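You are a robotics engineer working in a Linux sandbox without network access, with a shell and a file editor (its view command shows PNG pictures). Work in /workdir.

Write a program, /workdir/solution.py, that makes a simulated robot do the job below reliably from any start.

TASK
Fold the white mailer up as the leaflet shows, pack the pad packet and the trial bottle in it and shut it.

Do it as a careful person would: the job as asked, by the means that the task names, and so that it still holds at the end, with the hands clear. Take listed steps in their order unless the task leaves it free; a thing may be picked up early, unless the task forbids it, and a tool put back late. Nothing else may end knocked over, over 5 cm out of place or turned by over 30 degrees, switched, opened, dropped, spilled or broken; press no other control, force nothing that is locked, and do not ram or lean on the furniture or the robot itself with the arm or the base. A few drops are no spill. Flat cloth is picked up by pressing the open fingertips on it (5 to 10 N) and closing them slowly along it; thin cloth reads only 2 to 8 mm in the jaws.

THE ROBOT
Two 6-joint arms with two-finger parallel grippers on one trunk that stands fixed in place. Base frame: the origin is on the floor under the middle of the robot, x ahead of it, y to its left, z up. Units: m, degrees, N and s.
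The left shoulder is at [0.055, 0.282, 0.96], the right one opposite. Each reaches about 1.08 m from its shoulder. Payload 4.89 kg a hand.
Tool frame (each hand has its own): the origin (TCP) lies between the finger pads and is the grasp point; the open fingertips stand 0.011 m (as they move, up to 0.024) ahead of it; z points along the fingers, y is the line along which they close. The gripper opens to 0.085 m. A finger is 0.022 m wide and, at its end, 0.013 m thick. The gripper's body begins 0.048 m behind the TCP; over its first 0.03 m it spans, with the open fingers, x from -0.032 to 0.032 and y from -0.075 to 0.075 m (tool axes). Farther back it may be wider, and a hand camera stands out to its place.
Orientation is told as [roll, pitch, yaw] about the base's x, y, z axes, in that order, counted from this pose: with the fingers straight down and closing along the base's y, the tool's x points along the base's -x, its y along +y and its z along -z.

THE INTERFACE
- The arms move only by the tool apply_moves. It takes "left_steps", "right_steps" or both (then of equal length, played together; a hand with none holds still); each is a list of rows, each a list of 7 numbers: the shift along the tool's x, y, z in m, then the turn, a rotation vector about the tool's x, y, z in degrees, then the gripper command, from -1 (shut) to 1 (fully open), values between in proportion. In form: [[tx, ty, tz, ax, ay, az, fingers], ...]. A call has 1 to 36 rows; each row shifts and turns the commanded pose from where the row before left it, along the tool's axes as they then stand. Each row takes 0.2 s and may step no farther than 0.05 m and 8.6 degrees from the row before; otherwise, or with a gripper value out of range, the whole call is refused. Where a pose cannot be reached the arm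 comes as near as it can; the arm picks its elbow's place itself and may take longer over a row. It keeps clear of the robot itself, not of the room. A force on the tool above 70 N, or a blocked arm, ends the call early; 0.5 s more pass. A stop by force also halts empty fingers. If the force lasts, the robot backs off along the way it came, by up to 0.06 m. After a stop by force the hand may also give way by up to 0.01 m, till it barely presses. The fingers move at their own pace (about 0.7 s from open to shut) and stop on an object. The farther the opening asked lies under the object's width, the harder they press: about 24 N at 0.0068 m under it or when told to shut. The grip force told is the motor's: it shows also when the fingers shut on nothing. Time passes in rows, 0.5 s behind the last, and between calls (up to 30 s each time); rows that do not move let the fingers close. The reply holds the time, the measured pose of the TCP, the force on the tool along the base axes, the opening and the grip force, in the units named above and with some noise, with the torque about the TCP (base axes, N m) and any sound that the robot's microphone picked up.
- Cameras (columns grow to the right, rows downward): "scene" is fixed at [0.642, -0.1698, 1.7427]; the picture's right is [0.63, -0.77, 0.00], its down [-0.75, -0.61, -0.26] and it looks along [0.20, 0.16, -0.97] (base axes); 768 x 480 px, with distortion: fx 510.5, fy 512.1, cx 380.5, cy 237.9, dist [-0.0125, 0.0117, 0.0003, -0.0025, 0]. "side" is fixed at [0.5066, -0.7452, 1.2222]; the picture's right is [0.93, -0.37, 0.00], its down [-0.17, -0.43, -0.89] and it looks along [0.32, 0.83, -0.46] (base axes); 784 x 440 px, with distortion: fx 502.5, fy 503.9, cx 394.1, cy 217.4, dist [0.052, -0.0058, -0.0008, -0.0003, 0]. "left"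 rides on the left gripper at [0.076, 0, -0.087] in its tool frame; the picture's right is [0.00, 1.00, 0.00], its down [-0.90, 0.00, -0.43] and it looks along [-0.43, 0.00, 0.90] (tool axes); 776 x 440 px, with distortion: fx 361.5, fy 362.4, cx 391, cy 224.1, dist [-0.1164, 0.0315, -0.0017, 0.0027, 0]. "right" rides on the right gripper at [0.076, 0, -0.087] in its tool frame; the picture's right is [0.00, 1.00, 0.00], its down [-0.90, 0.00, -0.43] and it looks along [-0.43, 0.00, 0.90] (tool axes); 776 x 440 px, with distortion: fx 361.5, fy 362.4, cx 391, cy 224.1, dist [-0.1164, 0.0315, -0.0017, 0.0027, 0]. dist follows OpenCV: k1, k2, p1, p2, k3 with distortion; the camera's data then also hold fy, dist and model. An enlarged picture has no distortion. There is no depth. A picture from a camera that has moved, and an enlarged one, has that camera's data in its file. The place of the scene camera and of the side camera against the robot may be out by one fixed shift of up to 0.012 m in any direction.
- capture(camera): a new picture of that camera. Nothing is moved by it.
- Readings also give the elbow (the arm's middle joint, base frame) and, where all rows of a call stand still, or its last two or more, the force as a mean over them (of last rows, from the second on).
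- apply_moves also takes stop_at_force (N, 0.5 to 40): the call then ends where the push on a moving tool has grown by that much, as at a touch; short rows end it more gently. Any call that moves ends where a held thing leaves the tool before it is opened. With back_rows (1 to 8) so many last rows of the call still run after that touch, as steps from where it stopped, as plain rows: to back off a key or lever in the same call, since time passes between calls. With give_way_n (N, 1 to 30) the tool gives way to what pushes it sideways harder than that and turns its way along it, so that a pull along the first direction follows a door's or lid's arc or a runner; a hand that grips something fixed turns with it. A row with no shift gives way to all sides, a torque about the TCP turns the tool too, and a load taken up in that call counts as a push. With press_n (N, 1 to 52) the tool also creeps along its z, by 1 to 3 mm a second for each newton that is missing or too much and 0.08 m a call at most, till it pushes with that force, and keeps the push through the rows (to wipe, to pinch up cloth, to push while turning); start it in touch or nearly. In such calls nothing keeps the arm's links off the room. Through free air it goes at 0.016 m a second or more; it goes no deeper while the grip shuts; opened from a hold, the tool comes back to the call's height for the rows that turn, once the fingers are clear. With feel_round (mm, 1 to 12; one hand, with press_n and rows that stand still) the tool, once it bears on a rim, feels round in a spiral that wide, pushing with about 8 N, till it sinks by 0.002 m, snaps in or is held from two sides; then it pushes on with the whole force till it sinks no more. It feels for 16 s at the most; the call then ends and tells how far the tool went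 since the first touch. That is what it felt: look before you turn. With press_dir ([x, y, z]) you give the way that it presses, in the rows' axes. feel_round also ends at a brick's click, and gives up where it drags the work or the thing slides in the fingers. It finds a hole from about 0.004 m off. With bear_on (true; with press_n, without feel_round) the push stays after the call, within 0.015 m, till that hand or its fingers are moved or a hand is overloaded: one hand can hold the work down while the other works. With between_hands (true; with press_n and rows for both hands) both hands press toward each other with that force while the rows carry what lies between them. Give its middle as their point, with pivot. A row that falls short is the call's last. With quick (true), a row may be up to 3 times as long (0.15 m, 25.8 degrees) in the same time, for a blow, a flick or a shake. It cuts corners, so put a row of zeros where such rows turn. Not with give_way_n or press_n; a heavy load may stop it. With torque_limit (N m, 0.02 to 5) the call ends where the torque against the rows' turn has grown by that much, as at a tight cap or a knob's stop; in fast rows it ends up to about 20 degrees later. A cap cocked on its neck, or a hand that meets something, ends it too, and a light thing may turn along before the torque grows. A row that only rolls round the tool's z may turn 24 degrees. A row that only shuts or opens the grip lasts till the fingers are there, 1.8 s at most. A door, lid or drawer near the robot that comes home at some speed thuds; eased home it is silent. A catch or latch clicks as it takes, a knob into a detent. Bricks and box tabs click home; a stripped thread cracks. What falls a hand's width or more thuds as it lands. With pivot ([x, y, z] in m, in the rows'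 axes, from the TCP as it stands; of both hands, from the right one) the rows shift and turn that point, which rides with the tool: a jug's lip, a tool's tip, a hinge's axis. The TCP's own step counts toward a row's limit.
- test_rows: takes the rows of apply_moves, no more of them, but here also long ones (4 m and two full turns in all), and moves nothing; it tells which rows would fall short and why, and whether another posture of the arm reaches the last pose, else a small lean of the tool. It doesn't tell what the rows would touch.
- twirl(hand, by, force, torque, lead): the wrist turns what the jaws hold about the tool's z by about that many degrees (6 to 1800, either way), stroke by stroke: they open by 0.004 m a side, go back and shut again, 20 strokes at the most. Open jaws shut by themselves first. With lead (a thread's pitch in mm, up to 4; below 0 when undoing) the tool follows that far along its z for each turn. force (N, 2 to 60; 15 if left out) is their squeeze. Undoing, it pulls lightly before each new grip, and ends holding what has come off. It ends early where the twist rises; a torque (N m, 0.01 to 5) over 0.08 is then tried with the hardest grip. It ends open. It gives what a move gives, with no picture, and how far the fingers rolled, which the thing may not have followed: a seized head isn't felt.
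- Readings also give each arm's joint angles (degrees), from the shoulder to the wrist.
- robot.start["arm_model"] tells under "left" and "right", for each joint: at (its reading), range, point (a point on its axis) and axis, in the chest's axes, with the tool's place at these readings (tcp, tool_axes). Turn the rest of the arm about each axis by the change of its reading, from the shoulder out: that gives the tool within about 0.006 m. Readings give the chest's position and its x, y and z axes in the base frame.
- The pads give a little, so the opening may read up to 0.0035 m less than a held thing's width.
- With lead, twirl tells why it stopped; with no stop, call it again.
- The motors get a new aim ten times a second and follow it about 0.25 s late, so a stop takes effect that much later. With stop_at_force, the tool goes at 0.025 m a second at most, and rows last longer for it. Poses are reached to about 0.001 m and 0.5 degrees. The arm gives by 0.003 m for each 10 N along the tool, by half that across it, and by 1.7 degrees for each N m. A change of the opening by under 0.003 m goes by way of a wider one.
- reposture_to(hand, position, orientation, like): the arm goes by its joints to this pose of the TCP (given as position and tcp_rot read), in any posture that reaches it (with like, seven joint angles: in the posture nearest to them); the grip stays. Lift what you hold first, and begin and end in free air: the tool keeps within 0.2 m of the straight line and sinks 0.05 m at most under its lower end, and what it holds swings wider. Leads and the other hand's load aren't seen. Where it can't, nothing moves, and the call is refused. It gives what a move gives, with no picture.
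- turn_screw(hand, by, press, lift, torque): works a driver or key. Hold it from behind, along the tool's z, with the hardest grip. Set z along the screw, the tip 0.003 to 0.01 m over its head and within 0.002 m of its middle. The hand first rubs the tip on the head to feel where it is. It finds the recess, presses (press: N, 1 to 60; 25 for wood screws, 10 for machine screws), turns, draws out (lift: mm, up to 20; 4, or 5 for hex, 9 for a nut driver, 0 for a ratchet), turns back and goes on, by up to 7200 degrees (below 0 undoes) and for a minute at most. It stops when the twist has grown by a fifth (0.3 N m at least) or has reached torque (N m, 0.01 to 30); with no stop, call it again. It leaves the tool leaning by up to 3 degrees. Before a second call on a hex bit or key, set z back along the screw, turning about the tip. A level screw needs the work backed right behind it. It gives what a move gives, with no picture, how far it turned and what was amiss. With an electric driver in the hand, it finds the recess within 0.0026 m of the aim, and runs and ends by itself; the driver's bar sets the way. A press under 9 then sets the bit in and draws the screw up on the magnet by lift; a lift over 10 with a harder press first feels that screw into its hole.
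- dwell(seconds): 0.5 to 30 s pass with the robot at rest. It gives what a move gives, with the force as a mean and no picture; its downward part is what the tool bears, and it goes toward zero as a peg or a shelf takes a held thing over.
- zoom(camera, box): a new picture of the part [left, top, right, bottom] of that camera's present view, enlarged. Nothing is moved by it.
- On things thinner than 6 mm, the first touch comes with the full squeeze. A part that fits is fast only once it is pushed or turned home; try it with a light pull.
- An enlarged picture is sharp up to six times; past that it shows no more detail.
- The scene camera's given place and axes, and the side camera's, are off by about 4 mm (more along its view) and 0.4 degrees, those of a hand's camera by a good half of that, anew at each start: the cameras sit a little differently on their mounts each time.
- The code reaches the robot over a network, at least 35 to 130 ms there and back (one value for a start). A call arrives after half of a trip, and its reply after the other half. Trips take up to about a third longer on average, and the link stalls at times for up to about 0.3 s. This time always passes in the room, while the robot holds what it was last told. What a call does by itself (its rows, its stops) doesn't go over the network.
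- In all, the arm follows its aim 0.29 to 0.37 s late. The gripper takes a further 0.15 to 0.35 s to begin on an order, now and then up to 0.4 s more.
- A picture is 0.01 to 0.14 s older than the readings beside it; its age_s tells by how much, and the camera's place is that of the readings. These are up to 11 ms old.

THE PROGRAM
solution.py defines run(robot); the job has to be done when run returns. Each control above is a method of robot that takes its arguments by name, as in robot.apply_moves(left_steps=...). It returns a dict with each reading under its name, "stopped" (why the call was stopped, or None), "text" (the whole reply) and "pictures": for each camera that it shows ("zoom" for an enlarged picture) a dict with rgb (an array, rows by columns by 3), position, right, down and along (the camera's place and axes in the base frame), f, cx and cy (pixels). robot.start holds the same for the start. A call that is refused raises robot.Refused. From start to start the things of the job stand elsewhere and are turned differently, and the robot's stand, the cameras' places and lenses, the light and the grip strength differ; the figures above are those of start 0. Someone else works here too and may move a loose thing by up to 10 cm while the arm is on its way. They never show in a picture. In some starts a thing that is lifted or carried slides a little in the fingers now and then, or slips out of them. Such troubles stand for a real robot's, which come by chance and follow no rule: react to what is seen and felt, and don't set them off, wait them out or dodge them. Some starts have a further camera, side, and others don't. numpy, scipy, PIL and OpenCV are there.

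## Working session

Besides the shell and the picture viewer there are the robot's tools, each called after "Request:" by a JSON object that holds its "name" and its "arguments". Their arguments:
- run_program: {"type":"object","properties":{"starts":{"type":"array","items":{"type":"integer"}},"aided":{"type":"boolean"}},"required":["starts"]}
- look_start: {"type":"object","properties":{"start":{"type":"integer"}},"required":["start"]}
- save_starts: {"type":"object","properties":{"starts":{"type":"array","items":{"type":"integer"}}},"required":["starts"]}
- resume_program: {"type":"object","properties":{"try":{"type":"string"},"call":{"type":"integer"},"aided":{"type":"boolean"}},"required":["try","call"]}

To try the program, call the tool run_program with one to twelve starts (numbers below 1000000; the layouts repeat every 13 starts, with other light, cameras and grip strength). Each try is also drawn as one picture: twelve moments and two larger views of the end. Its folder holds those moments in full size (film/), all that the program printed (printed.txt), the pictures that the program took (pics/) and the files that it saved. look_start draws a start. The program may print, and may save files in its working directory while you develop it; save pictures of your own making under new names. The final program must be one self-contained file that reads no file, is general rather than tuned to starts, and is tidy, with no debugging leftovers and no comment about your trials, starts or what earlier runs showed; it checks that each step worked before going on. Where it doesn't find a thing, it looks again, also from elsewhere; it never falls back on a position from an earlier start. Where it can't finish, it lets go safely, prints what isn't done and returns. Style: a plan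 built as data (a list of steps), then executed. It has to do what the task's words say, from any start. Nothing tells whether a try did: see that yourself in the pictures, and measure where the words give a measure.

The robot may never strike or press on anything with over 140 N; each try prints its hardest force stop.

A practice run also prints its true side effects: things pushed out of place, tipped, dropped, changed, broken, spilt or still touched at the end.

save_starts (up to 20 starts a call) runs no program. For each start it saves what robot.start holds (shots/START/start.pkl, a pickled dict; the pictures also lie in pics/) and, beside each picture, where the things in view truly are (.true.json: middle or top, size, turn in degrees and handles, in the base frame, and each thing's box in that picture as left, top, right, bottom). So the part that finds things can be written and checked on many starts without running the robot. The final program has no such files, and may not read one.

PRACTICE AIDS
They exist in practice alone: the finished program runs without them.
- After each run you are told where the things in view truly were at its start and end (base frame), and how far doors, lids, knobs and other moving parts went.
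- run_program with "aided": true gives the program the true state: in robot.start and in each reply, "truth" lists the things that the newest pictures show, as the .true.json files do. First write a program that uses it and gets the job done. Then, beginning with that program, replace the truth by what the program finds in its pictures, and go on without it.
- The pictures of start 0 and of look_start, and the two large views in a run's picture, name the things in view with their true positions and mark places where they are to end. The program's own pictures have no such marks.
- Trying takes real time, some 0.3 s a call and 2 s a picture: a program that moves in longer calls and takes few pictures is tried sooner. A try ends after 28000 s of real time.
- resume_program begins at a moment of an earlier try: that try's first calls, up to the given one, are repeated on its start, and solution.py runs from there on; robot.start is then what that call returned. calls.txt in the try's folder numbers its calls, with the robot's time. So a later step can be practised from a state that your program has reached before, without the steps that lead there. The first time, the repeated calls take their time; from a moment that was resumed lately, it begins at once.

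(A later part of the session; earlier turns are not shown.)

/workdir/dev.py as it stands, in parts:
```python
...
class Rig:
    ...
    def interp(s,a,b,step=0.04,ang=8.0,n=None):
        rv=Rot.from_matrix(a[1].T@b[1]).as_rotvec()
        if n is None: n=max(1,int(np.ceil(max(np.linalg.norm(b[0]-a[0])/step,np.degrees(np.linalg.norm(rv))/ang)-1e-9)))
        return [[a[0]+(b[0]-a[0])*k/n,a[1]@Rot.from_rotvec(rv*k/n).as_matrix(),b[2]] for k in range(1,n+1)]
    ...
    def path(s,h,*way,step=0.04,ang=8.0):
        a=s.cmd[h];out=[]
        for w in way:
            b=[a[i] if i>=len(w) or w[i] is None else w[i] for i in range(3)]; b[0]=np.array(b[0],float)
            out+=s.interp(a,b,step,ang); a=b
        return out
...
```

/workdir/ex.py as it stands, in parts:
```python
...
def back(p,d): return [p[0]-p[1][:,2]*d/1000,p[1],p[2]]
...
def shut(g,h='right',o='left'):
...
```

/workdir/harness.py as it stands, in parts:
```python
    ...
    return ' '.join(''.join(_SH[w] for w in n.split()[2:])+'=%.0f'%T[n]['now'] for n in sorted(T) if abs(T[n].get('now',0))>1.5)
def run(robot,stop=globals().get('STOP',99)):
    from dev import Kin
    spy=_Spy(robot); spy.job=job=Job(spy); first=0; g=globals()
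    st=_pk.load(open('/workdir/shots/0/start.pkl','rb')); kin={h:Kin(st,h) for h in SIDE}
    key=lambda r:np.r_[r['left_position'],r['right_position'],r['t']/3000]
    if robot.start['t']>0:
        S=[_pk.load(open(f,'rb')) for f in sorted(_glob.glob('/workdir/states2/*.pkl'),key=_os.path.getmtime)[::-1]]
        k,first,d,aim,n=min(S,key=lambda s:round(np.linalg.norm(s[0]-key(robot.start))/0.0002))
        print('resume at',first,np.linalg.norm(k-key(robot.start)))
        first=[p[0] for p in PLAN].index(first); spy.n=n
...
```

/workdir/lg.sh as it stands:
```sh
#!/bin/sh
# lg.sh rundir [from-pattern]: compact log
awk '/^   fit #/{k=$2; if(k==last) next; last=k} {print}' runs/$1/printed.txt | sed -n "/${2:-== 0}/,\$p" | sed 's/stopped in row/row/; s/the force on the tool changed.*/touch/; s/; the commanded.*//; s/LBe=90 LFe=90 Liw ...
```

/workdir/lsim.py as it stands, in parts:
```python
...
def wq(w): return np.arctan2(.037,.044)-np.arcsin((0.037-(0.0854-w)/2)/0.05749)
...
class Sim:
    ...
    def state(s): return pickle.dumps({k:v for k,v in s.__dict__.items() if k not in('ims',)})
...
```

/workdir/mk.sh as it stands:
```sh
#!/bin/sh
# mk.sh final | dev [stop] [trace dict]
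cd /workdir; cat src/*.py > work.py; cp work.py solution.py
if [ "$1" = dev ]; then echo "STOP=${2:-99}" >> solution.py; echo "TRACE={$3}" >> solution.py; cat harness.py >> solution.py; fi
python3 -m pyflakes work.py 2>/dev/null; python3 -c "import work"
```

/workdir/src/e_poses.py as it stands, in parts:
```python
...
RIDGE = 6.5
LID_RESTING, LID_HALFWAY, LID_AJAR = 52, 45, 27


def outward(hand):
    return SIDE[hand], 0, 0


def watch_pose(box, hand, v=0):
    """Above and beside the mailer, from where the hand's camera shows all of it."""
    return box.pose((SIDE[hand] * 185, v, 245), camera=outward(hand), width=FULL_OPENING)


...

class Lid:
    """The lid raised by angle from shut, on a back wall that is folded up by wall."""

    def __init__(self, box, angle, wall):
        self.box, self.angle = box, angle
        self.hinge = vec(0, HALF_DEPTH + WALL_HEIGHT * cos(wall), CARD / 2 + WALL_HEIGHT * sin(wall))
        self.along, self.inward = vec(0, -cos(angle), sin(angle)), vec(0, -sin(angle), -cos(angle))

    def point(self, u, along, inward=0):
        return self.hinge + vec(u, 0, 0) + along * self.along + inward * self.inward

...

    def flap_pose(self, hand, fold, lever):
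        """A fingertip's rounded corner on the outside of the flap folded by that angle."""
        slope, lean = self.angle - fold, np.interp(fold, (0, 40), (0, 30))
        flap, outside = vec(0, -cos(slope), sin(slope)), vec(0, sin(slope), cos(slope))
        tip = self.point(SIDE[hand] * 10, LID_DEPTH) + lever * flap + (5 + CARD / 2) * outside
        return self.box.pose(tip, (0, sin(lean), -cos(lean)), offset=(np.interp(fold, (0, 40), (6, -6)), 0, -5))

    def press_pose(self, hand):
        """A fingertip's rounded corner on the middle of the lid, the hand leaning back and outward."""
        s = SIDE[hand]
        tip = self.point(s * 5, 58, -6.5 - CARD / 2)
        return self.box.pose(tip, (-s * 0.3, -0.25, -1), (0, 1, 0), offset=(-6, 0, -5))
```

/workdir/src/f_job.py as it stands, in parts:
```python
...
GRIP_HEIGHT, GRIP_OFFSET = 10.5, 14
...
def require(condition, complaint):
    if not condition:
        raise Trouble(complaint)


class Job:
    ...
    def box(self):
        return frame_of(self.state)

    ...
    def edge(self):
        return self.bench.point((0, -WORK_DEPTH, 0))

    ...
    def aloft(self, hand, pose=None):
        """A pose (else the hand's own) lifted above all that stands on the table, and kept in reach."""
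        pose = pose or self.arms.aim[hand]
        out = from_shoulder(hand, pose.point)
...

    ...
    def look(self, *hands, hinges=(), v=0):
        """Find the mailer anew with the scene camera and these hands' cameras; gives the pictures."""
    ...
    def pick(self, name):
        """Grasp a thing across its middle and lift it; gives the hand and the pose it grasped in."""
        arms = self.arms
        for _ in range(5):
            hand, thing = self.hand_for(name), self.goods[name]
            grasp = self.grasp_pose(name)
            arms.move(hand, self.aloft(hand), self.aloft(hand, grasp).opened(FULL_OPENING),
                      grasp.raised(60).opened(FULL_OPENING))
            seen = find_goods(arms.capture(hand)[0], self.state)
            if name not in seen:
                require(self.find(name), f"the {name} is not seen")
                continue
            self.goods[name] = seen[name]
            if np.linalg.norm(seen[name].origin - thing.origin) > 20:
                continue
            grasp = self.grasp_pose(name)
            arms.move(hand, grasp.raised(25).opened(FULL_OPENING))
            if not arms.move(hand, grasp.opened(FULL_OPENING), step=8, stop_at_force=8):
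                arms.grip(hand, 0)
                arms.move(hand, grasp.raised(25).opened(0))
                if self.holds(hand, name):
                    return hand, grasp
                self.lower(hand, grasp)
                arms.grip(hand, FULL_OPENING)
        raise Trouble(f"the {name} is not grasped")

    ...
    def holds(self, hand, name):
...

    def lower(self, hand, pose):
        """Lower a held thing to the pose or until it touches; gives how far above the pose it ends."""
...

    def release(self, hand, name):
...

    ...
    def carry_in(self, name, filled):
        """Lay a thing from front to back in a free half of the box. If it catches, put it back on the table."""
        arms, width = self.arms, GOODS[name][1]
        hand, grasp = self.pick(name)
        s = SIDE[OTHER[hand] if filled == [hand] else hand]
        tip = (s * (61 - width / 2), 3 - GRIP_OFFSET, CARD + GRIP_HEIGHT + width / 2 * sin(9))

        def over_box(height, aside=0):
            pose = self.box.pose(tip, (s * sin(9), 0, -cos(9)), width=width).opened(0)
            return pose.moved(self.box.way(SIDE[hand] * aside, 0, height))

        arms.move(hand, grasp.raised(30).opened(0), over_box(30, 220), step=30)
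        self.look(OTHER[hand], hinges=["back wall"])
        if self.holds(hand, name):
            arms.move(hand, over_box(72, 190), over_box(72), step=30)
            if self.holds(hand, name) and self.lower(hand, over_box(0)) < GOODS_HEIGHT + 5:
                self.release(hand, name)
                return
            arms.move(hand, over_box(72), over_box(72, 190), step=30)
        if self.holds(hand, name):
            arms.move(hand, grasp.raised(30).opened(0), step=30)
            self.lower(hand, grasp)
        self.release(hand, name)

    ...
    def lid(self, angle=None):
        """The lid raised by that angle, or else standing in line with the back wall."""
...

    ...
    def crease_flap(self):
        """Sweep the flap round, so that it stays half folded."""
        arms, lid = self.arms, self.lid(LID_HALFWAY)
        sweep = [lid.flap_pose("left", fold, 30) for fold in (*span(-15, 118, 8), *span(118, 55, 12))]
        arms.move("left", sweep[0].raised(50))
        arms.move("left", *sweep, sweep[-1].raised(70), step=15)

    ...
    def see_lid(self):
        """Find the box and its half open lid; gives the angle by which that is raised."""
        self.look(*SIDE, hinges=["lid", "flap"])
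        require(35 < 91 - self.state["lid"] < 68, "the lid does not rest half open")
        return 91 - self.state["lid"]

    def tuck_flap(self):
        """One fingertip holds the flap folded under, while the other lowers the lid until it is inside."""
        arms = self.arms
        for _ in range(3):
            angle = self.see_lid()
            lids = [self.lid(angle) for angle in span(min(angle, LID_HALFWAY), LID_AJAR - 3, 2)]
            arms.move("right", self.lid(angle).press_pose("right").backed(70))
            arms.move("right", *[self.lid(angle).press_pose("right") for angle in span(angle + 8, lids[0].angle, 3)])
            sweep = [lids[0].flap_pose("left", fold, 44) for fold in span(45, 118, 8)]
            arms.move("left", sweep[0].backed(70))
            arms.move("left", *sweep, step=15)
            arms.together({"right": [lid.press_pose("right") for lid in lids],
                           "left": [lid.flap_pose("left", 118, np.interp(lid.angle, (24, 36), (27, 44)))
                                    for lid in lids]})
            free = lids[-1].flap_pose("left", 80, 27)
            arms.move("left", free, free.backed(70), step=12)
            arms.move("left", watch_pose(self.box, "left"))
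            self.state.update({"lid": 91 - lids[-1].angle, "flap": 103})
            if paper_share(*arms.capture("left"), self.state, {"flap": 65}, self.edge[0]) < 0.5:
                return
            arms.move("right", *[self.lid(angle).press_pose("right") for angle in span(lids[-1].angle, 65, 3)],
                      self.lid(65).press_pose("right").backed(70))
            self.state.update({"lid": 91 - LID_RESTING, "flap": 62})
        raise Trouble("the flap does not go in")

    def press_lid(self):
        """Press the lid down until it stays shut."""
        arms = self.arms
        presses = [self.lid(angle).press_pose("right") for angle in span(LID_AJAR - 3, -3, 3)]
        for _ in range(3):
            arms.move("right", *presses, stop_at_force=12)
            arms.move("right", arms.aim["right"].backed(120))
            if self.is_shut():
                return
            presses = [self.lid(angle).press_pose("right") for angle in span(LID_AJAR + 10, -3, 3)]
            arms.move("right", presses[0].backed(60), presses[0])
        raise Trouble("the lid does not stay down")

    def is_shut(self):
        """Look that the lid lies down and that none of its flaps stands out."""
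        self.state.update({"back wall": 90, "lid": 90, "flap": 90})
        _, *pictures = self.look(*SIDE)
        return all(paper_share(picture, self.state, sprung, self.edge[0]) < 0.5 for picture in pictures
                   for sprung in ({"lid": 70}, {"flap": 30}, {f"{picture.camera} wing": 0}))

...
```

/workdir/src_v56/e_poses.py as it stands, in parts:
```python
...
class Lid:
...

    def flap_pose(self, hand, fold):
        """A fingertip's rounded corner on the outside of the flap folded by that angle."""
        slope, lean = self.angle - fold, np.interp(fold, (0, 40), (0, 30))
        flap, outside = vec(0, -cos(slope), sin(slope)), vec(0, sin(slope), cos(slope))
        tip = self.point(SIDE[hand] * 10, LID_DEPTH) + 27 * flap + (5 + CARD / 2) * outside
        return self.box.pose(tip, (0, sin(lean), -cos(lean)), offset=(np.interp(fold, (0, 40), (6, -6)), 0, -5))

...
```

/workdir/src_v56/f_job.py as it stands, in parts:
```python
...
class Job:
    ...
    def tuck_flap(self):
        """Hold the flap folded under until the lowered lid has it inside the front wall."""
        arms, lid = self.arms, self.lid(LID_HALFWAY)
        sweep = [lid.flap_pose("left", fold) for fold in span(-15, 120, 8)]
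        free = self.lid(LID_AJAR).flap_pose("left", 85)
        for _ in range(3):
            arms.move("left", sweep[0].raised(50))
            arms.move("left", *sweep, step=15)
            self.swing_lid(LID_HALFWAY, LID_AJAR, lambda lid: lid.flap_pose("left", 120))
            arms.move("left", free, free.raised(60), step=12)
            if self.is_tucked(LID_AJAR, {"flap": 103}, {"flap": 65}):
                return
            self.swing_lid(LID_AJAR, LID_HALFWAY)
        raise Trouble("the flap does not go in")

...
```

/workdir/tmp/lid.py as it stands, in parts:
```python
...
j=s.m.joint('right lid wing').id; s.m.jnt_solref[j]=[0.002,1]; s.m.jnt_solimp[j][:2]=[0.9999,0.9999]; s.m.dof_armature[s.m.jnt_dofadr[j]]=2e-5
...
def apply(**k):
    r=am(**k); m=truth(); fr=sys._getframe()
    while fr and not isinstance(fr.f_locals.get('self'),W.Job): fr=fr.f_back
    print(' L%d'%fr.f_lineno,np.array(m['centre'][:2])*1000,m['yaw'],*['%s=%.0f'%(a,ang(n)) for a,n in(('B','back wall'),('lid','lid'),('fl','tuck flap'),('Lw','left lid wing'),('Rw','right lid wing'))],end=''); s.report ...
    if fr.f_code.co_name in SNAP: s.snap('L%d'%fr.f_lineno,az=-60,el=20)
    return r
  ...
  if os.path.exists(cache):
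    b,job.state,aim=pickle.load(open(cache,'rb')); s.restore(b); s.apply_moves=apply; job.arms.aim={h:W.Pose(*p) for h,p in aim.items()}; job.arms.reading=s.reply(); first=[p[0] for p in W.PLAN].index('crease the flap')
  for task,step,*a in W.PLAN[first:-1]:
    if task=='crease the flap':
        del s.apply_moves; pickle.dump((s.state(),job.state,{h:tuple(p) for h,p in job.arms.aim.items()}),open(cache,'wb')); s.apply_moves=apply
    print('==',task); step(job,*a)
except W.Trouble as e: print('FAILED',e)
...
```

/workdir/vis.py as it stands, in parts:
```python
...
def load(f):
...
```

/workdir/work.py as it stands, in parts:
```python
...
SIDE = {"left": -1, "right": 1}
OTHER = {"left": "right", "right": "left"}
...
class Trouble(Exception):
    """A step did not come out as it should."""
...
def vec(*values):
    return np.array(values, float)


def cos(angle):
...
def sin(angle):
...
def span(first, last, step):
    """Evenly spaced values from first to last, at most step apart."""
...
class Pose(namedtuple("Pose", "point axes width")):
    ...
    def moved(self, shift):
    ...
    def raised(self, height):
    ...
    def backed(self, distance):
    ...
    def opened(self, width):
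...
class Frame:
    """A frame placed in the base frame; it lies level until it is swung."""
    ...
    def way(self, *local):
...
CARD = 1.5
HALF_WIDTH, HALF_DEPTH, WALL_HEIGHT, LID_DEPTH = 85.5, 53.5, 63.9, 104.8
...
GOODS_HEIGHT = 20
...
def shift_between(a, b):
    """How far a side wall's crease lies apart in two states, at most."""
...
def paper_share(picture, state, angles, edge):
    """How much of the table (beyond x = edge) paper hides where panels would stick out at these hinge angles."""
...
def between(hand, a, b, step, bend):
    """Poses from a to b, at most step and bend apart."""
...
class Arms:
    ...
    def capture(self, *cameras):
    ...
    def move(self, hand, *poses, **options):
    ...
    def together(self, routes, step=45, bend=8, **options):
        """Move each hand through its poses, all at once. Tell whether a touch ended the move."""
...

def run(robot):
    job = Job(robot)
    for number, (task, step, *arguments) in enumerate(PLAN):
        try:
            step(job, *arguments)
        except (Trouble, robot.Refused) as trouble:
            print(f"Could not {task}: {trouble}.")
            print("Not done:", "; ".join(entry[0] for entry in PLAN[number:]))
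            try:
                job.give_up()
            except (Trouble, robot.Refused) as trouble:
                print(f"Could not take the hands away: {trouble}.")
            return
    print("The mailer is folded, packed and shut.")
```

```bash
cd /workdir; cp -r src src_v59; python3 - <<'E'
import re
p='src/e_poses.py'; s=open(p).read()
i=s.index('    def press_pose(self, hand):')
s=s[:i]+'''    def ridge_pose(self, hand, fold):
        """The fingertips astride the crease between lid and flap, holding the flap folded by that angle."""
        slope, lever = self.angle - fold, np.interp(fold, (90, FLAP_UNDER), (45, 32))
        flap, outside = vec(0, -cos(slope), sin(slope)), vec(0, sin(slope), cos(slope))
        front = self.point(0, LID_DEPTH) + lever * flap + CARD / 2 * outside
        rear = self.point(0, PRESS_POINT, -CARD / 2)
        return self.box.pose((front + rear) / 2, np.cross(rear - front, (1, 0, 0)), outward(hand),
                             np.linalg.norm(rear - front))

    def press_pose(self, hand, width=55):
        """The rear fingertip on the lid, the other one out in front of the box."""
        tip = self.point(0, PRESS_POINT, -CARD / 2) - vec(0, cos(28), sin(28)) * width / 2
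        return self.box.pose(tip, (0, sin(28), -cos(28)), outward(hand), width)
'''
s=s.replace('''LID_RESTING, LID_HALFWAY, LID_AJAR = 52, 45, 27
''','''LID_RESTING, LID_HALFWAY, LID_AJAR = 52, 45, 26
FLAP_UNDER = 116
PRESS_POINT = 75
''')
s=s.replace('''class Lid:
''','''def backing_pose(box, hand):
    """A fingertip's rounded corner behind the middle of the back wall, the hand leaning out and back."""
    tip = (0, HALF_DEPTH + CARD + 5, 46)
    return box.pose(tip, (-SIDE[hand] * 0.7, -0.22, -1), (0, 1, 0), offset=(-6, 0, -5))


class Lid:
''')
s=s.replace('''    def flap_pose(self, hand, fold, lever):''','''    def flap_pose(self, hand, fold):''').replace("self.point(SIDE[hand] * 10, LID_DEPTH) + lever * flap","self.point(SIDE[hand] * 10, LID_DEPTH) + 30 * flap")
open(p,'w').write(s)

p='src/f_job.py'; s=open(p).read()
s=s.replace('lid.flap_pose("left", fold, 30)','lid.flap_pose("left", fold)')
i=s.index('    def tuck_flap(self):'); j=s.index('    def is_shut(self):')
s=s[:i]+'''    def tuck_flap(self):
        """The right hand pinches the flap under and lowers the lid until it is inside the front wall.
        The left hand meanwhile keeps the box from sliding back."""
        arms = self.arms
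        for _ in range(3):
            angle = self.see_lid()
            backing = backing_pose(self.box, "left")
            behind = backing.moved(self.box.way(0, 12, 0))
            folds = span(self.state["flap"] - 12, FLAP_UNDER, 12)
            angles = np.interp(folds, (folds[0], 80), (angle + 3, min(angle, LID_HALFWAY)))
            pinch = [self.lid(angle).ridge_pose("right", fold) for angle, fold in zip(angles, folds)]
            arms.together({"left": [behind.backed(150), behind.backed(40)], "right": [pinch[0].raised(50)]})
            arms.move("left", behind, backing, step=10)
            arms.move("right", pinch[0], *[pose for pose in pinch for _ in range(2)], step=15)
            lids = [self.lid(angle) for angle in span(angles[-1], LID_AJAR, 3)]
            landed = arms.move("right", *[lid.ridge_pose("right", FLAP_UNDER) for lid in lids], stop_at_force=7)
            arms.move("right", *[lids[0 if landed else -1].press_pose("right", w) for w in (38, 44, 50, 55, 55)])
            arms.move("left", behind, behind.backed(150), watch_pose(self.box, "left"))
            self.state.update({"lid": 91 - LID_AJAR, "flap": 100})
            if not landed and paper_share(*arms.capture("left"), self.state, {"flap": 60}, self.edge[0]) < 0.5:
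                return
            clear = self.lid(65).press_pose("right")
            arms.move("right", clear, clear.backed(70), step=10)
            self.state.update({"lid": 91 - LID_HALFWAY, "flap": 60})
        raise Trouble("the flap does not go in")

    def press_lid(self):
        """Press the lid down until it stays shut."""
        arms, first = self.arms, LID_AJAR
        for _ in range(3):
            presses = [self.lid(angle).press_pose("right") for angle in span(first, -3, 3)]
            if first != LID_AJAR:
                arms.move("right", presses[0].backed(60), presses[0])
            arms.move("right", *presses, stop_at_force=12)
            arms.move("right", arms.aim["right"].backed(120))
            if self.is_shut():
                return
            first = LID_HALFWAY
        raise Trouble("the lid does not stay down")

'''+s[j:]
s=s.replace('''        require(35 < 91 - self.state["lid"] < 68, "the lid does not rest half open")
''','''        require(35 < 91 - self.state["lid"] < 68, "the lid does not rest half open")
        require(self.state["flap"] > 25, "the flap does not stay folded")
''')
old=s[s.index('        tip = (s * (61 - width / 2), 3 - GRIP_OFFSET'):s.index('        if self.holds(hand, name):\n            arms.move(hand, grasp.raised(30).opened(0), step=30)')]
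new='''        tip = (s * (61 - width / 2), 1.5 - GRIP_OFFSET, CARD + GRIP_HEIGHT + width / 2 * sin(9))

        def over_box(height, ahead=0, aside=0):
            pose = self.box.pose(tip, (s * sin(9), 0, -cos(9)), width=width).opened(0)
            return pose.moved(self.box.way(SIDE[hand] * aside, -ahead, height))

        arms.move(hand, grasp.raised(30).opened(0), over_box(30, 20, 220), step=30)
        before = self.state
        self.look(OTHER[hand], hinges=["back wall"])
        if shift_between(before, self.state) < 7:
            self.state = before
        if self.holds(hand, name):
            way_in = [over_box(72, 20, 190), over_box(72, 20), over_box(72)]
            arms.move(hand, *way_in, step=30)
            if self.holds(hand, name) and self.lower(hand, over_box(0)) < GOODS_HEIGHT + 5:
                self.release(hand, name)
                return
            arms.move(hand, *way_in[::-1], step=30)
'''
s=s.replace(old,new)
open(p,'w').write(s)

p='harness.py'; s=open(p).read()
s=s.replace("def run(robot,stop=globals().get('STOP',99)):\n","""def run(robot):
    import contextlib
    with open('log.txt','w',buffering=1) as f, contextlib.redirect_stdout(f): _run(robot)
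    print(open('log.txt').read().strip().split('\\n')[-1][:60],[l[:150] for l in open('log.txt') if l.startswith('FAILED')])
def _run(robot,stop=globals().get('STOP',99)):
""")
open(p,'w').write(s)
E
sed -i 's#runs/$1/printed.txt#runs/$1/log.txt#' lg.sh; ./mk.sh final
sed -i "s/^SNAP=.*/SNAP=('tuck_flap','press_lid')/" tmp/lid.py
python3 - <<'E'
p='/workdir/tmp/lid.py'; s=open(p).read()
s=s.replace("first=[p[0] for p in W.PLAN].index('crease the flap')\n","""first=[p[0] for p in W.PLAN].index('crease the flap')
    s.m.joint('tuck flap').stiffness[0]*=1.4; s.m.dof_frictionloss[s.m.joint('tuck flap').dofadr[0]]*=1.3
    for g in range(s.m.ngeom):
        if ':pad' not in s.m.geom(g).name: s.m.geom_friction[g][0]=0.4
""")
open(p,'w').write(s)
E
python3 tmp/lid.py 2>&1 | sed -n '/== tuck the flap/,$p' | cut -c1-220
```

```text
== tuck the flap in
 L1319 [689.9  18.7] -90.8 B=91 lid=37 fl=59 Lw=87 Rw=91     touched:  
 L1335 [689.9  18.7] -90.8 B=91 lid=37 fl=59 Lw=87 Rw=91     touched:  {'UNREACH left': (np.float64(0.022), array([   7.,   53.,   64.,  109.,   54., -175.])), 'LR': (0.013, 'left:couplera', 'right:couplerb')}
 L1336 [689.9  18.7] -90.8 B=91 lid=37 fl=59 Lw=87 Rw=91     touched:  {'LR': (0.015, 'left:couplera', 'right:couplerb'), 'UNREACH left': (np.float64(0.01), array([   9.,   54.,   68.,  115.,   54., -175.]))}
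 L1337 [689.7  18.4] -90.1 B=88 lid=49 fl=112 Lw=87 Rw=91     touched: L:couplera>right:couplerb 30.8; L:linkb>Bw 0.8; L:linkb>lid 0.4; R:pada>tuck 3.1; L:pada>Bw 2.7; L:padb>Bw 0.6; R:padb>lid 0.4; {'LR': (-0.0, 'left:c
 L1339 [689.7  18.4] -90.1 B=88 lid=67 fl=112 Lw=87 Rw=91     touched: L:pada>Bw 2.6; L:padb>Bw 0.5; R:pada>tuck 3.1; 
 L1340 [689.5  18.4] -90.0 B=88 lid=67 fl=96 Lw=87 Rw=91     touched: L:pada>Bw 2.1; L:padb>Bw 0.2; R:pada>tuck 2.2; 
 L1341 [689.5  18.4] -90.0 B=88 lid=67 fl=95 Lw=87 Rw=91     touched:  {'UNREACH left': (np.float64(0.01), array([   3.,   46.,   60.,   96.,   58., -175.]))}
== press the lid shut
 L1357 [689.3  18.4] -90.0 B=88 lid=74 fl=92 Lw=87 Rw=91     touched: R:padb>lid 2.4; R:pada>Fw 9.6; 
 L1358 [689.3  18.4] -90.0 B=87 lid=74 fl=92 Lw=87 Rw=91     touched:  
 L1359 [689.3  18.4] -90.0 B=87 lid=74 fl=92 Lw=87 Rw=91     touched:  
== square the box up
 L1380 [689.3  18.4] -90.0 B=87 lid=74 fl=92 Lw=87 Rw=91     touched:  
 L1381 [689.3  18.4] -90.0 B=87 lid=74 fl=92 Lw=87 Rw=91     touched:  
 L1383 [691.6  18.2] -90.4 B=86 lid=75 fl=97 Lw=87 Rw=91     touched: L:pada>Fw 0.4; L:padb>Fw 0.6; R:padb>Bw 0.4; 
 L1384 [688.8  18.2] -90.9 B=91 lid=69 fl=105 Lw=87 Rw=91     touched: L:pada>Fw 0.3; L:padb>Fw 0.6; R:pada>Bw 3.2; R:padb>Bw 3.5; L:linka>tuck 5.1; 
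 L1385 [688.8  18.2] -90.9 B=90 lid=69 fl=99 Lw=87 Rw=91     touched: L:padb>Fw 0.3; 
 L1386 [688.8  18.2] -90.9 B=90 lid=70 fl=98 Lw=87 Rw=91     touched:  
 L1387 [688.8  18.2] -90.9 B=90 lid=70 fl=98 Lw=87 Rw=91     touched:  
```

```bash
cd /workdir; python3 - <<'E'
p='src/e_poses.py'; s=open(p).read()
s=s.replace('''        rear = self.point(0, PRESS_POINT, -CARD / 2)
        return''','''        rear = self.point(0, PRESS_POINT, -CARD / 2)
        rear[2] = max(rear[2], front[2] + 12)
        return''')
s=s.replace("(-SIDE[hand] * 0.7, -0.22, -1), (0, 1, 0), offset","(-SIDE[hand] * 0.7, -0.3, -1), (SIDE[hand] * 0.3, 1, 0), offset")
open(p,'w').write(s)
E
./mk.sh final; sed -i 's/az=-60,el=20/az=-170,el=8,dist=0.45/' tmp/lid.py; python3 tmp/lid.py 2>&1 | sed -n '/== tuck the flap/,/== square/p' | cut -c1-220; python3 - <<'E'
import pickle
st=pickle.load(open('/workdir/shots/0/start.pkl','rb'))
for h in ('left','right'): print([j['range'] for j in st['arm_model'][h]['joints']] if 'joints' in st['arm_model'][h] else st['arm_model'][h].keys())
E
```

```text
== tuck the flap in
 L1320 [690.3  18.2] -91.0 B=91 lid=37 fl=57 Lw=87 Rw=91     touched:  
 L1336 [690.3  18.2] -91.0 B=91 lid=37 fl=57 Lw=87 Rw=91     touched:  
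 L1337 [687.3  17.7] -89.4 B=91 lid=37 fl=57 Lw=87 Rw=91     touched: L:couplerb>Low 1.2; 
 L1338 [689.6  16.6] -87.5 B=87 lid=48 fl=112 Lw=87 Rw=91     touched: L:couplerb>Low 0.2; R:pada>tuck 4.9; L:couplerb>Bw 4.0; R:padb>lid 4.4; L:padb>Bw 1.7; 
 L1340 [689.5  16.7] -87.5 B=87 lid=67 fl=112 Lw=87 Rw=91     touched: L:couplerb>Bw 2.4; L:padb>Bw 1.7; R:pada>tuck 4.2; R:padb>lid 3.0; 
 L1341 [688.9  16.6] -87.3 B=88 lid=68 fl=92 Lw=87 Rw=91     touched: L:couplerb>Bw 2.1; L:padb>Bw 1.2; R:pada>tuck 3.0; R:padb>lid 1.7; 
 L1342 [688.9  16.6] -87.3 B=87 lid=68 fl=91 Lw=87 Rw=91     touched:  
== press the lid shut
 L1358 [688.7  16.6] -87.3 B=85 lid=76 fl=89 Lw=87 Rw=91     touched: R:padb>lid 3.3; R:pada>Fw 9.7; 
 L1359 [688.7  16.6] -87.3 B=85 lid=76 fl=89 Lw=87 Rw=91     touched:  
 L1360 [688.7  16.6] -87.3 B=85 lid=76 fl=89 Lw=87 Rw=91     touched:  
== square the box up
dict_keys(['at', 'range', 'point', 'axis', 'slides', 'tcp', 'tool_axes'])
dict_keys(['at', 'range', 'point', 'axis', 'slides', 'tcp', 'tool_axes'])
```

View /workdir/tmp/m.png

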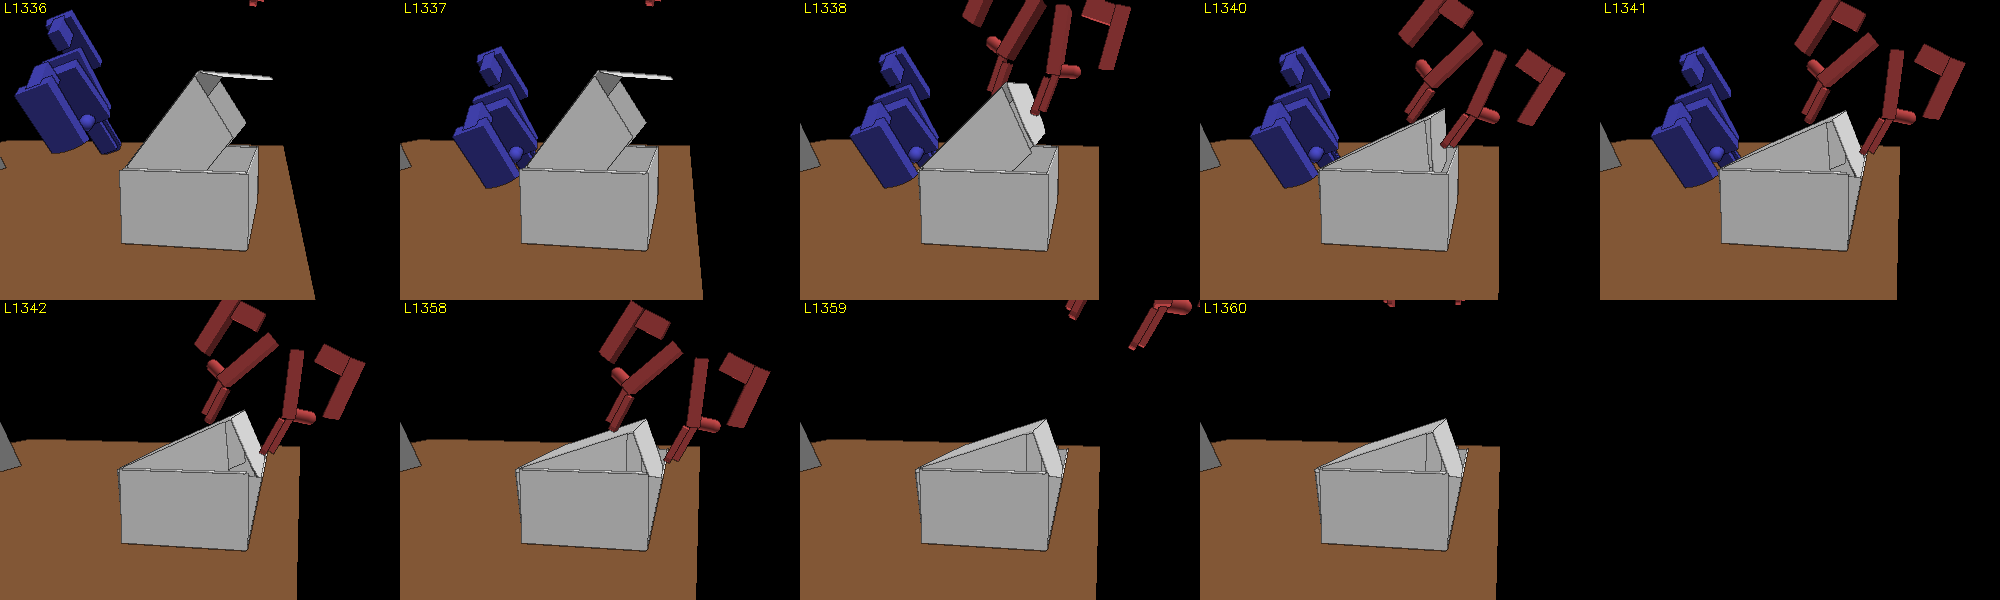

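```bash
cd /workdir; python3 - <<'E'
p='src/e_poses.py'; s=open(p).read()
s=s.replace("(-SIDE[hand] * 0.7, -0.3, -1), (SIDE[hand] * 0.3, 1, 0), offset","(-SIDE[hand] * 0.3, -0.25, -1), (SIDE[hand] * 0.25, 1, 0), offset")
s=s.replace("(0, HALF_DEPTH + CARD + 5, 46)","(0, HALF_DEPTH + CARD + 6, 50)")
s=s.replace("width=55):","width=68):")
open(p,'w').write(s)
p='src/f_job.py'; s=open(p).read()
s=s.replace("(38, 44, 50, 55, 55)","(40, 47, 54, 61, 68, 68)")
open(p,'w').write(s)
E
./mk.sh final; for a in "0.59" "0.59 (2,1,1)" "0.59 (-2,-1,-1)" "0.688"; do python3 tmp/lid.py $a 2>&1 | sed -n '/== tuck the flap/,/== square/p' | sed '2,3d' | cut -c1-200; done; python3 - <<'E'
import pickle
st=pickle.load(open('/workdir/shots/0/start.pkl','rb'))
print(st['arm_model']['left']['range'])
E
```

```text
== tuck the flap in
 L1337 [690.6  18.4] -91.2 B=91 lid=37 fl=54 Lw=87 Rw=91     touched:  {'LR': (0.02, 'left:arm2', 'right:ebox')}
 L1338 [690.6  18.4] -91.2 B=86 lid=50 fl=108 Lw=87 Rw=91     touched: R:pada>tuck 2.8; L:padb>Bw 6.3; R:padb>lid 2.1; {'LR': (0.01, 'left:ebox', 'right:couplerb')}
 L1340 [690.5  18.4] -91.2 B=87 lid=68 fl=108 Lw=87 Rw=91     touched: L:padb>Bw 5.9; R:pada>tuck 2.8; R:padb>lid 1.2; {'LR': (0.015, 'left:ebox', 'right:couplerb')}
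 L1341 [687.8  18.4] -90.8 B=85 lid=72 fl=88 Lw=87 Rw=91     touched: L:padb>Bw 4.2; R:pada>tuck 2.5; 
 L1342 [686.6  18.4] -90.6 B=80 lid=76 fl=80 Lw=87 Rw=91     touched: R:padb>lid 0.8; 
== press the lid shut
 L1358 [686.   18.4] -90.6 B=79 lid=103 fl=75 Lw=87 Rw=91     touched: R:padb>lid 4.1; 
 L1359 [686.   18.4] -90.6 B=79 lid=103 fl=75 Lw=87 Rw=91     touched:  
 L1360 [686.   18.4] -90.6 B=79 lid=103 fl=75 Lw=87 Rw=91     touched:  
== square the box up
== tuck the flap in
 L1337 [689.9  18.6] -91.5 B=91 lid=37 fl=50 Lw=87 Rw=91     touched:  {'LR': (0.021, 'left:arm2', 'right:ebox')}
 L1338 [686.8  18.7] -91.2 B=79 lid=62 fl=98 Lw=87 Rw=91     touched: R:pada>tuck 9.5; L:padb>Bw 9.9; L:pada>Bw 1.2; {'LR': (0.011, 'left:ebox', 'right:couplerb')}
 L1340 [686.4  18.4] -91.0 B=79 lid=80 fl=98 Lw=87 Rw=91     touched: L:pada>Bw 0.9; L:padb>Bw 9.1; R:pada>tuck 9.5; {'LR': (0.017, 'left:ebox', 'right:couplerb')}
 L1341 [683.7  18.4] -90.7 B=79 lid=82 fl=81 Lw=87 Rw=91     touched: L:padb>Bw 6.9; R:pada>tuck 6.5; 
 L1342 [683.7  18.4] -90.7 B=79 lid=82 fl=81 Lw=87 Rw=91     touched:  
== press the lid shut
 L1358 [683.4  18.4] -90.6 B=79 lid=82 fl=80 Lw=87 Rw=91     touched: R:pada>Fw 6.5; 
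 L1359 [683.4  18.4] -90.6 B=79 lid=82 fl=80 Lw=87 Rw=91     touched:  
 L1360 [683.4  18.4] -90.6 B=79 lid=82 fl=80 Lw=87 Rw=91     touched:  
== square the box up
== tuck the flap in
 L1337 [689.8  18.3] -91.8 B=91 lid=37 fl=40 Lw=87 Rw=90     touched: L:padb>Bw 0.4; {'LR': (0.021, 'left:arm2', 'right:ebox')}
 L1338 [690.   18.3] -91.9 B=91 lid=65 fl=41 Lw=87 Rw=90     touched: R:pada>tuck 1.6; L:padb>Bw 0.9; R:pada>lid 0.6; {'LR': (0.009, 'left:ebox', 'right:couplerb')}
 L1340 [689.9  18.3] -91.8 B=91 lid=84 fl=41 Lw=87 Rw=90     touched: L:padb>Bw 0.1; R:pada>lid 0.7; {'LR': (0.013, 'left:ebox', 'right:couplerb')}
 L1341 [689.1  18.3] -92.0 B=91 lid=81 fl=41 Lw=87 Rw=91     touched: R:pada>lid 0.5; R:pada>tuck 1.1; 
 L1342 [689.2  18.3] -92.0 B=91 lid=81 fl=41 Lw=87 Rw=91     touched: R:pada>tuck 0.4; 
== press the lid shut
 L1358 [689.2  18.2] -92.0 B=91 lid=88 fl=49 Lw=87 Rw=91     touched: R:pada>tuck 2.3; R:padb>lid 6.4; 
 L1359 [689.2  18.2] -92.0 B=91 lid=68 fl=44 Lw=87 Rw=91     touched: R:pada>tuck 0.3; 
 L1360 [689.2  18.2] -92.0 B=91 lid=66 fl=43 Lw=87 Rw=91     touched:  
== square the box up
== tuck the flap in
 L1337 [785.5  15.4] -88.8 B=91 lid=37 fl=63 Lw=87 Rw=91     touched:  {'env': (-0.028, 'left:arm1', 'table'), 'UNREACH left': (np.float64(0.931), array([   3.,  112.,    2.,  -66.,   55., -151.]))}
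 L1338 [785.5  15.4] -88.8 B=88 lid=48 fl=113 Lw=87 Rw=91     touched: R:pada>tuck 1.3; R:padb>lid 1.2; L:padb>Bw 2.0; {'env': (-0.028, 'left:arm1', 'table'), 'LR': (0.009, 'left:ebox', 'right:coupler
 L1340 [785.5  15.4] -88.8 B=88 lid=66 fl=113 Lw=87 Rw=91     touched: L:padb>Bw 2.0; R:pada>tuck 1.0; {'env': (-0.028, 'left:arm1', 'table'), 'LR': (0.014, 'left:ebox', 'right:couplerb')}
 L1341 [785.5  15.4] -88.8 B=89 lid=66 fl=98 Lw=87 Rw=91     touched: L:padb>Bw 1.2; R:pada>tuck 0.9; {'env': (-0.028, 'left:arm1', 'table')}
 L1342 [785.5  15.4] -88.8 B=89 lid=66 fl=98 Lw=87 Rw=91     touched:  {'env': (-0.028, 'left:arm1', 'table'), 'UNREACH left': (np.float64(0.91), array([  6.,  -3., 164., -66.,  88., -83.])), 'JUMP le
== press the lid shut
 L1358 [785.5  15.4] -88.8 B=89 lid=94 fl=85 Lw=87 Rw=91     touched: R:padb>lid 1.2; 
 L1359 [785.5  15.4] -88.8 B=89 lid=94 fl=86 Lw=87 Rw=91     touched:  
 L1360 [785.5  15.4] -88.8 B=89 lid=93 fl=86 Lw=87 Rw=91     touched:  {'UNREACH left': (np.float64(0.913), array([  7.,  -3., 164., -66.,  90., -82.]))}
== square the box up
[[-170.0, 170.0], [-95.0, 112.0], [0.0, 0.0], [2.0, 164.0], [-66.0, 273.0], [-170.0, 170.0], [-175.0, 175.0]]
```

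```bash
cd /workdir; rm tmp/lidstate_*.pkl; python3 - <<'E'
p='/workdir/tmp/lid.py'; s=open(p).read()
s=s.replace("    if task=='crease the flap':\n","    if task=='crease the flap' and not os.path.exists(cache):\n")
open(p,'w').write(s)
E
cat > tmp/blk.py <<'E'
import sys; sys.path.insert(0,'/workdir')
import numpy as np, itertools, mujoco, work as W
from lsim import *
s=Sim(0.59,(0.685,0,-90),{'wall':90,'ear':90,'top':90,'wing':89}); m,d=s.m,s.d
def put(h,p):
    d.joint(h).qpos[:]=[*(p.point/1000),*Rot.from_matrix(p.axes).as_quat(scalar_first=True)]
    for k in 'ab': d.joint(h+k+'1').qpos[0]=wq(p.width/1000); d.joint(h+k+'2').qpos[0]=-wq(p.width/1000)
def ik(h,p,home):
    q=s.kin[h].at.copy()
    for b in W.between(h,home,p,60,15): q,e=s.kin[h].ik(b.point/1000,b.axes,q)
    s.q[h]=q; return e,q
G=lambda h:[g for g in range(m.ngeom) if m.geom(g).name.startswith(h+':')]
def dist(A,B): return min((mujoco.mj_geomDistance(m,d,i,j,0.06,None) or 0.06,m.geom(i).name,m.geom(j).name) for i in A for j in B if np.linalg.norm(d.geom_xpos[i]-d.geom_xpos[j])-m.geom_rbound[i]-m.geom_rbound[j]<0.06)
card=[m.geom(n).id for n in P]
for a,b,c,z in [(.3,.25,.25,50),(.3,.15,.25,56),(.4,.15,.2,56),(.5,.1,.2,56),(.5,.15,.3,56),(.6,.15,.3,56),(.45,.12,.35,58),(.55,.12,.35,58),(.7,.12,.35,58)]:
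  out=[9,9,0,0,0]; nm=['','']
  for x,y,yaw in((685,0,-90),(685,15,-100),(685,-15,-82),(785,15,-100),(785,-15,-82),(785,15,-82),(685,15,-82)):
    box=W.Frame(x,y,740,yaw); d.joint('box').qpos[:]=[x/1000,y/1000,0.74075,np.cos(np.radians(yaw/2)),0,0,np.sin(np.radians(yaw/2))]
    p=box.pose((0,53.5+1.5+6,z),(a,-b,-1),(-c,1,0),offset=(-6,0,-5)); put('left',p)
    e,q=ik('left',p.moved(box.way(0,12,60)),W.watch_pose(box,'left')); out[4]=max(out[4],e)
    e,q=ik('left',p,W.watch_pose(box,'left')); out[2]=max(out[2],e); out[3]=max(out[3],abs(q[5]))
    for be,fold in((57,45),(45,80),(45,116)):
        r=W.Lid(box,be,89).ridge_pose('right',fold); put('right',r); ik('right',r,W.watch_pose(box,'right'))
        d.joint('lid').qpos[0]=np.radians(90-be); d.joint('tuck flap').qpos[0]=np.radians(fold); s.arms()
        for i,v in enumerate((dist(G('left'),G('right')),dist([g for g in G('left') if 'pad' not in m.geom(g).name],card))):
            if v[0]<out[i]: out[i]=v[0]; nm[i]=v[1:]
  print(a,b,c,z,'LR %.0f card %.1f ik %.1f q6 %.0f ikup %.1f'%(out[0]*1e3,out[1]*1e3,out[2]*1e3,out[3],out[4]*1e3),nm)
E
sed -i 's/front\[2\] + 12/front[2] + 16/' src/e_poses.py; ./mk.sh final; python3 tmp/blk.py
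```

```text
0.3 0.25 0.25 50 LR 16 card 2.0 ik 140.0 q6 166 ikup 299.8 [('left:arm2', 'right:linkb'), ('left:backb', 'back wall')]
0.3 0.15 0.25 56 LR 1 card 1.9 ik 0.1 q6 164 ikup 114.4 [('left:arm2', 'right:ebox'), ('left:backb', 'back wall')]
0.4 0.15 0.2 56 LR 12 card 2.5 ik 0.1 q6 170 ikup 51.8 [('left:arm2', 'right:ebox'), ('left:backb', 'back wall')]
0.5 0.1 0.2 56 LR 19 card 2.6 ik 0.1 q6 171 ikup 0.1 [('left:arm2', 'right:ebox'), ('left:couplerb', 'lid')]
0.5 0.15 0.3 56 LR 23 card 0.9 ik 0.1 q6 167 ikup 0.2 [('left:ebox', 'right:couplerb'), ('left:couplerb', 'lid')]
0.6 0.15 0.3 56 LR 31 card 1.4 ik 0.1 q6 169 ikup 0.1 [('left:ebox', 'right:padb'), ('left:couplerb', 'left lid wing')]
0.45 0.12 0.35 58 LR 14 card -0.4 ik 0.2 q6 163 ikup 0.1 [('left:ebox', 'right:couplerb'), ('left:couplerb', 'lid')]
0.55 0.12 0.35 58 LR 24 card -0.4 ik 0.2 q6 165 ikup 0.1 [('left:ebox', 'right:padb'), ('left:couplerb', 'left lid wing')]
0.7 0.12 0.35 58 LR 34 card 0.7 ik 0.2 q6 168 ikup 0.1 [('left:ebox', 'right:linkb'), ('left:couplerb', 'left outer wall')]
```

```bash
cd /workdir; python3 - <<'E'
p='src/e_poses.py'; s=open(p).read()
i=s.index('def backing_pose'); j=s.index('class Lid:')
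s=s[:i]+'''def backing_pose(box, hand):
    """The back of a finger against the back wall, near its corner."""
    s = SIDE[hand]
    return box.pose((s * (CORNER - 4), HALF_DEPTH + 14, 46), (-s * 1.2, -0.1, -1), outward(hand))


'''+s[j:]
i=s.index('    def ridge_pose')
s=s[:i]+'''    def ridge_pose(self, hand, fold):
        """The fingertips astride the crease between lid and flap, near its far corner, with the flap
        folded by that angle. The rear one stays off the lid where the hand would have to lean back."""
        u, slope, lever = -SIDE[hand] * CORNER, self.angle - fold, np.interp(fold, (90, FLAP_UNDER), (45, 31))
        flap, outside = vec(0, -cos(slope), sin(slope)), vec(0, sin(slope), cos(slope))
        front = self.point(u, LID_DEPTH) + lever * flap + CARD / 2 * outside
        rear = self.point(u, LID_DEPTH - 30, -CARD / 2)
        rear[2] = max(rear[2], front[2] + 10)
        return self.box.pose((front + rear) / 2, np.cross(rear - front, (1, 0, 0)), outward(hand),
                             np.linalg.norm(rear - front))

    def press_pose(self, hand):
        """A fingertip's rounded corner on the middle of the lid, the hand leaning back and outward."""
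        s = SIDE[hand]
        tip = self.point(s * 5, 58, -6.5 - CARD / 2)
        return self.box.pose(tip, (-s * 0.3, -0.25, -1), (0, 1, 0), offset=(-6, 0, -5))
'''
s=s.replace("PRESS_POINT = 75\n","CORNER = 56\n").replace("52, 45, 26","52, 45, 25")
open(p,'w').write(s)
p='src/f_job.py'; s=open(p).read()
i=s.index('    def tuck_flap(self):'); j=s.index('    def is_shut(self):')
s=s[:i]+'''    def tuck_flap(self):
        """The right hand pinches the flap under and lowers the lid until it is inside the front wall.
        The left hand meanwhile keeps the box from sliding back."""
        arms = self.arms
        for _ in range(3):
            angle = self.see_lid()
            backing = backing_pose(self.box, "left")
            behind = backing.moved(self.box.way(0, 12, 0))
            folds = span(self.state["flap"] - 12, FLAP_UNDER, 12)
            angles = np.interp(folds, (folds[0], 80), (angle + 2, min(angle, LID_HALFWAY)))
            pinch = [self.lid(angle).ridge_pose("right", fold) for angle, fold in zip(angles, folds)]
            arms.move("left", behind.backed(130), behind.backed(40))
            arms.move("left", behind, backing, step=10)
            arms.move("right", pinch[0].raised(50))
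            arms.move("right", *np.repeat(np.arange(len(pinch)), 2), step=15)
            arms.move("right", *[self.lid(angle).ridge_pose("right", FLAP_UNDER)
                                 for angle in span(angles[-1], LID_AJAR, 3)], stop_at_force=7)
            free = arms.aim["right"].moved(self.box.way(0, -8, 6)).opened(50)
            arms.move("right", free, free, free.backed(80), step=12)
            arms.move("right", self.aloft("right"), watch_pose(self.box, "right"))
            arms.move("left", behind, behind.backed(130), watch_pose(self.box, "left"))
            self.state.update({"lid": 91 - LID_AJAR, "flap": 103})
            sprung = {"lid": 91 - LID_HALFWAY, "flap": 60}
            if all(paper_share(picture, self.state, sprung, self.edge[0]) < 0.5 for picture in arms.capture(*SIDE)):
                return
            self.state.update(sprung)
        raise Trouble("the flap does not go in")

    def press_lid(self):
        """Press the lid down until it stays shut."""
        arms = self.arms
        for _ in range(3):
            presses = [self.lid(angle).press_pose("right") for angle in span(LID_AJAR + 10, -3, 3)]
            arms.move("right", presses[0].backed(60), presses[0])
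            arms.move("right", *presses, stop_at_force=12)
            arms.move("right", arms.aim["right"].backed(120))
            if self.is_shut():
                return
        raise Trouble("the lid does not stay down")

'''.replace("*np.repeat(np.arange(len(pinch)), 2), step=15","*[pose for pose in pinch for _ in range(2)], step=15")+s[j:]
open(p,'w').write(s)
E
./mk.sh final; python3 tmp/lid.py >/dev/null;  python3 tmp/lid.py 0.688 > /dev/null; for a in "0.688" "0.59 (2,1,1)" "0.59 (-2,-1,-1)" "0.59" ; do python3 tmp/lid.py $a 2>&1 | sed -n '/== tuck the flap/,/== square/p' | sed '2,3d' | cut -c1-200 | grep -v 'touched:  $'; done
```

```text
== tuck the flap in
 L1341 [790.2  18.3] -91.5 B=88 lid=49 fl=108 Lw=87 Rw=91     touched: R:pada>tuck 3.0; L:backb>Bw 3.2; R:padb>lid 2.5; {'LR': (0.03, 'left:couplerb', 'right:padb')}
 L1342 [790.1  18.4] -91.4 B=89 lid=67 fl=108 Lw=87 Rw=91     touched: L:backb>Bw 3.0; R:pada>tuck 2.8; R:padb>lid 0.3; {'LR': (0.024, 'left:couplerb', 'right:padb')}
 L1345 [789.8  18.3] -91.3 B=89 lid=68 fl=96 Lw=87 Rw=91     touched: L:backb>Bw 0.9; R:pada>tuck 1.0; {'LR': (0.024, 'left:couplerb', 'right:padb')}
 L1346 [789.7  18.4] -91.2 B=89 lid=68 fl=96 Lw=87 Rw=91     touched: L:backb>Bw 0.3; 
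== press the lid shut
 L1361 [789.5  18.2] -91.2 B=91 lid=92 fl=88 Lw=87 Rw=91     touched: R:pada>lid 7.0; R:padb>lid 1.8; 
== square the box up
== tuck the flap in
 L1341 [692.9  17.8] -91.5 B=88 lid=49 fl=108 Lw=87 Rw=91     touched: R:pada>tuck 3.0; L:backb>Bw 3.3; R:padb>lid 2.5; {'LR': (0.03, 'left:couplerb', 'right:padb')}
 L1342 [692.9  17.7] -91.5 B=88 lid=68 fl=109 Lw=87 Rw=91     touched: L:backb>Bw 3.0; R:pada>tuck 2.8; R:padb>lid 0.2; {'LR': (0.024, 'left:couplerb', 'right:padb')}
 L1345 [692.5  17.7] -91.3 B=89 lid=68 fl=96 Lw=87 Rw=91     touched: L:backb>Bw 0.6; R:pada>tuck 0.2; {'LR': (0.024, 'left:couplerb', 'right:padb')}
 L1346 [692.5  17.7] -91.2 B=89 lid=68 fl=96 Lw=87 Rw=91     touched: L:backb>Bw 0.4; 
== press the lid shut
 L1361 [692.3  17.6] -91.2 B=91 lid=92 fl=87 Lw=87 Rw=91     touched: R:pada>lid 7.0; R:padb>lid 2.0; 
== square the box up
== tuck the flap in
 L1341 [692.1  17.9] -91.4 B=89 lid=48 fl=108 Lw=87 Rw=90     touched: R:pada>tuck 3.0; L:backb>Bw 3.3; R:padb>lid 2.3; {'LR': (0.03, 'left:couplerb', 'right:padb')}
 L1342 [692.  18.] -91.5 B=89 lid=67 fl=108 Lw=87 Rw=91     touched: L:backb>Bw 3.1; R:pada>tuck 2.9; R:padb>lid 0.3; {'LR': (0.024, 'left:couplerb', 'right:padb')}
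 L1345 [691.6  18. ] -91.3 B=90 lid=67 fl=97 Lw=87 Rw=91     touched: L:backb>Bw 1.1; R:pada>tuck 1.0; {'LR': (0.024, 'left:couplerb', 'right:padb')}
 L1346 [691.5  18. ] -91.2 B=90 lid=67 fl=96 Lw=87 Rw=91     touched: L:backb>Bw 0.3; 
== press the lid shut
 L1361 [691.1  18. ] -91.2 B=91 lid=92 fl=88 Lw=87 Rw=91     touched: R:pada>lid 6.9; R:padb>lid 1.9; 
== square the box up
== tuck the flap in
 L1341 [692.5  17.8] -91.4 B=88 lid=49 fl=108 Lw=87 Rw=91     touched: R:pada>tuck 3.0; L:backb>Bw 3.2; R:padb>lid 2.3; {'LR': (0.03, 'left:couplerb', 'right:padb')}
 L1342 [692.4  17.8] -91.4 B=89 lid=67 fl=108 Lw=87 Rw=91     touched: L:backb>Bw 3.0; R:pada>tuck 2.9; R:padb>lid 0.3; {'LR': (0.024, 'left:couplerb', 'right:padb')}
 L1345 [692.1  17.8] -91.2 B=89 lid=68 fl=96 Lw=87 Rw=91     touched: L:backb>Bw 0.9; R:pada>tuck 1.0; {'LR': (0.024, 'left:couplerb', 'right:padb')}
 L1346 [692.   17.8] -91.1 B=89 lid=68 fl=96 Lw=87 Rw=91     touched: L:backb>Bw 0.3; 
== press the lid shut
 L1361 [691.8  17.7] -91.1 B=91 lid=92 fl=88 Lw=87 Rw=91     touched: R:pada>lid 7.0; R:padb>lid 2.0; 
== square the box up
```

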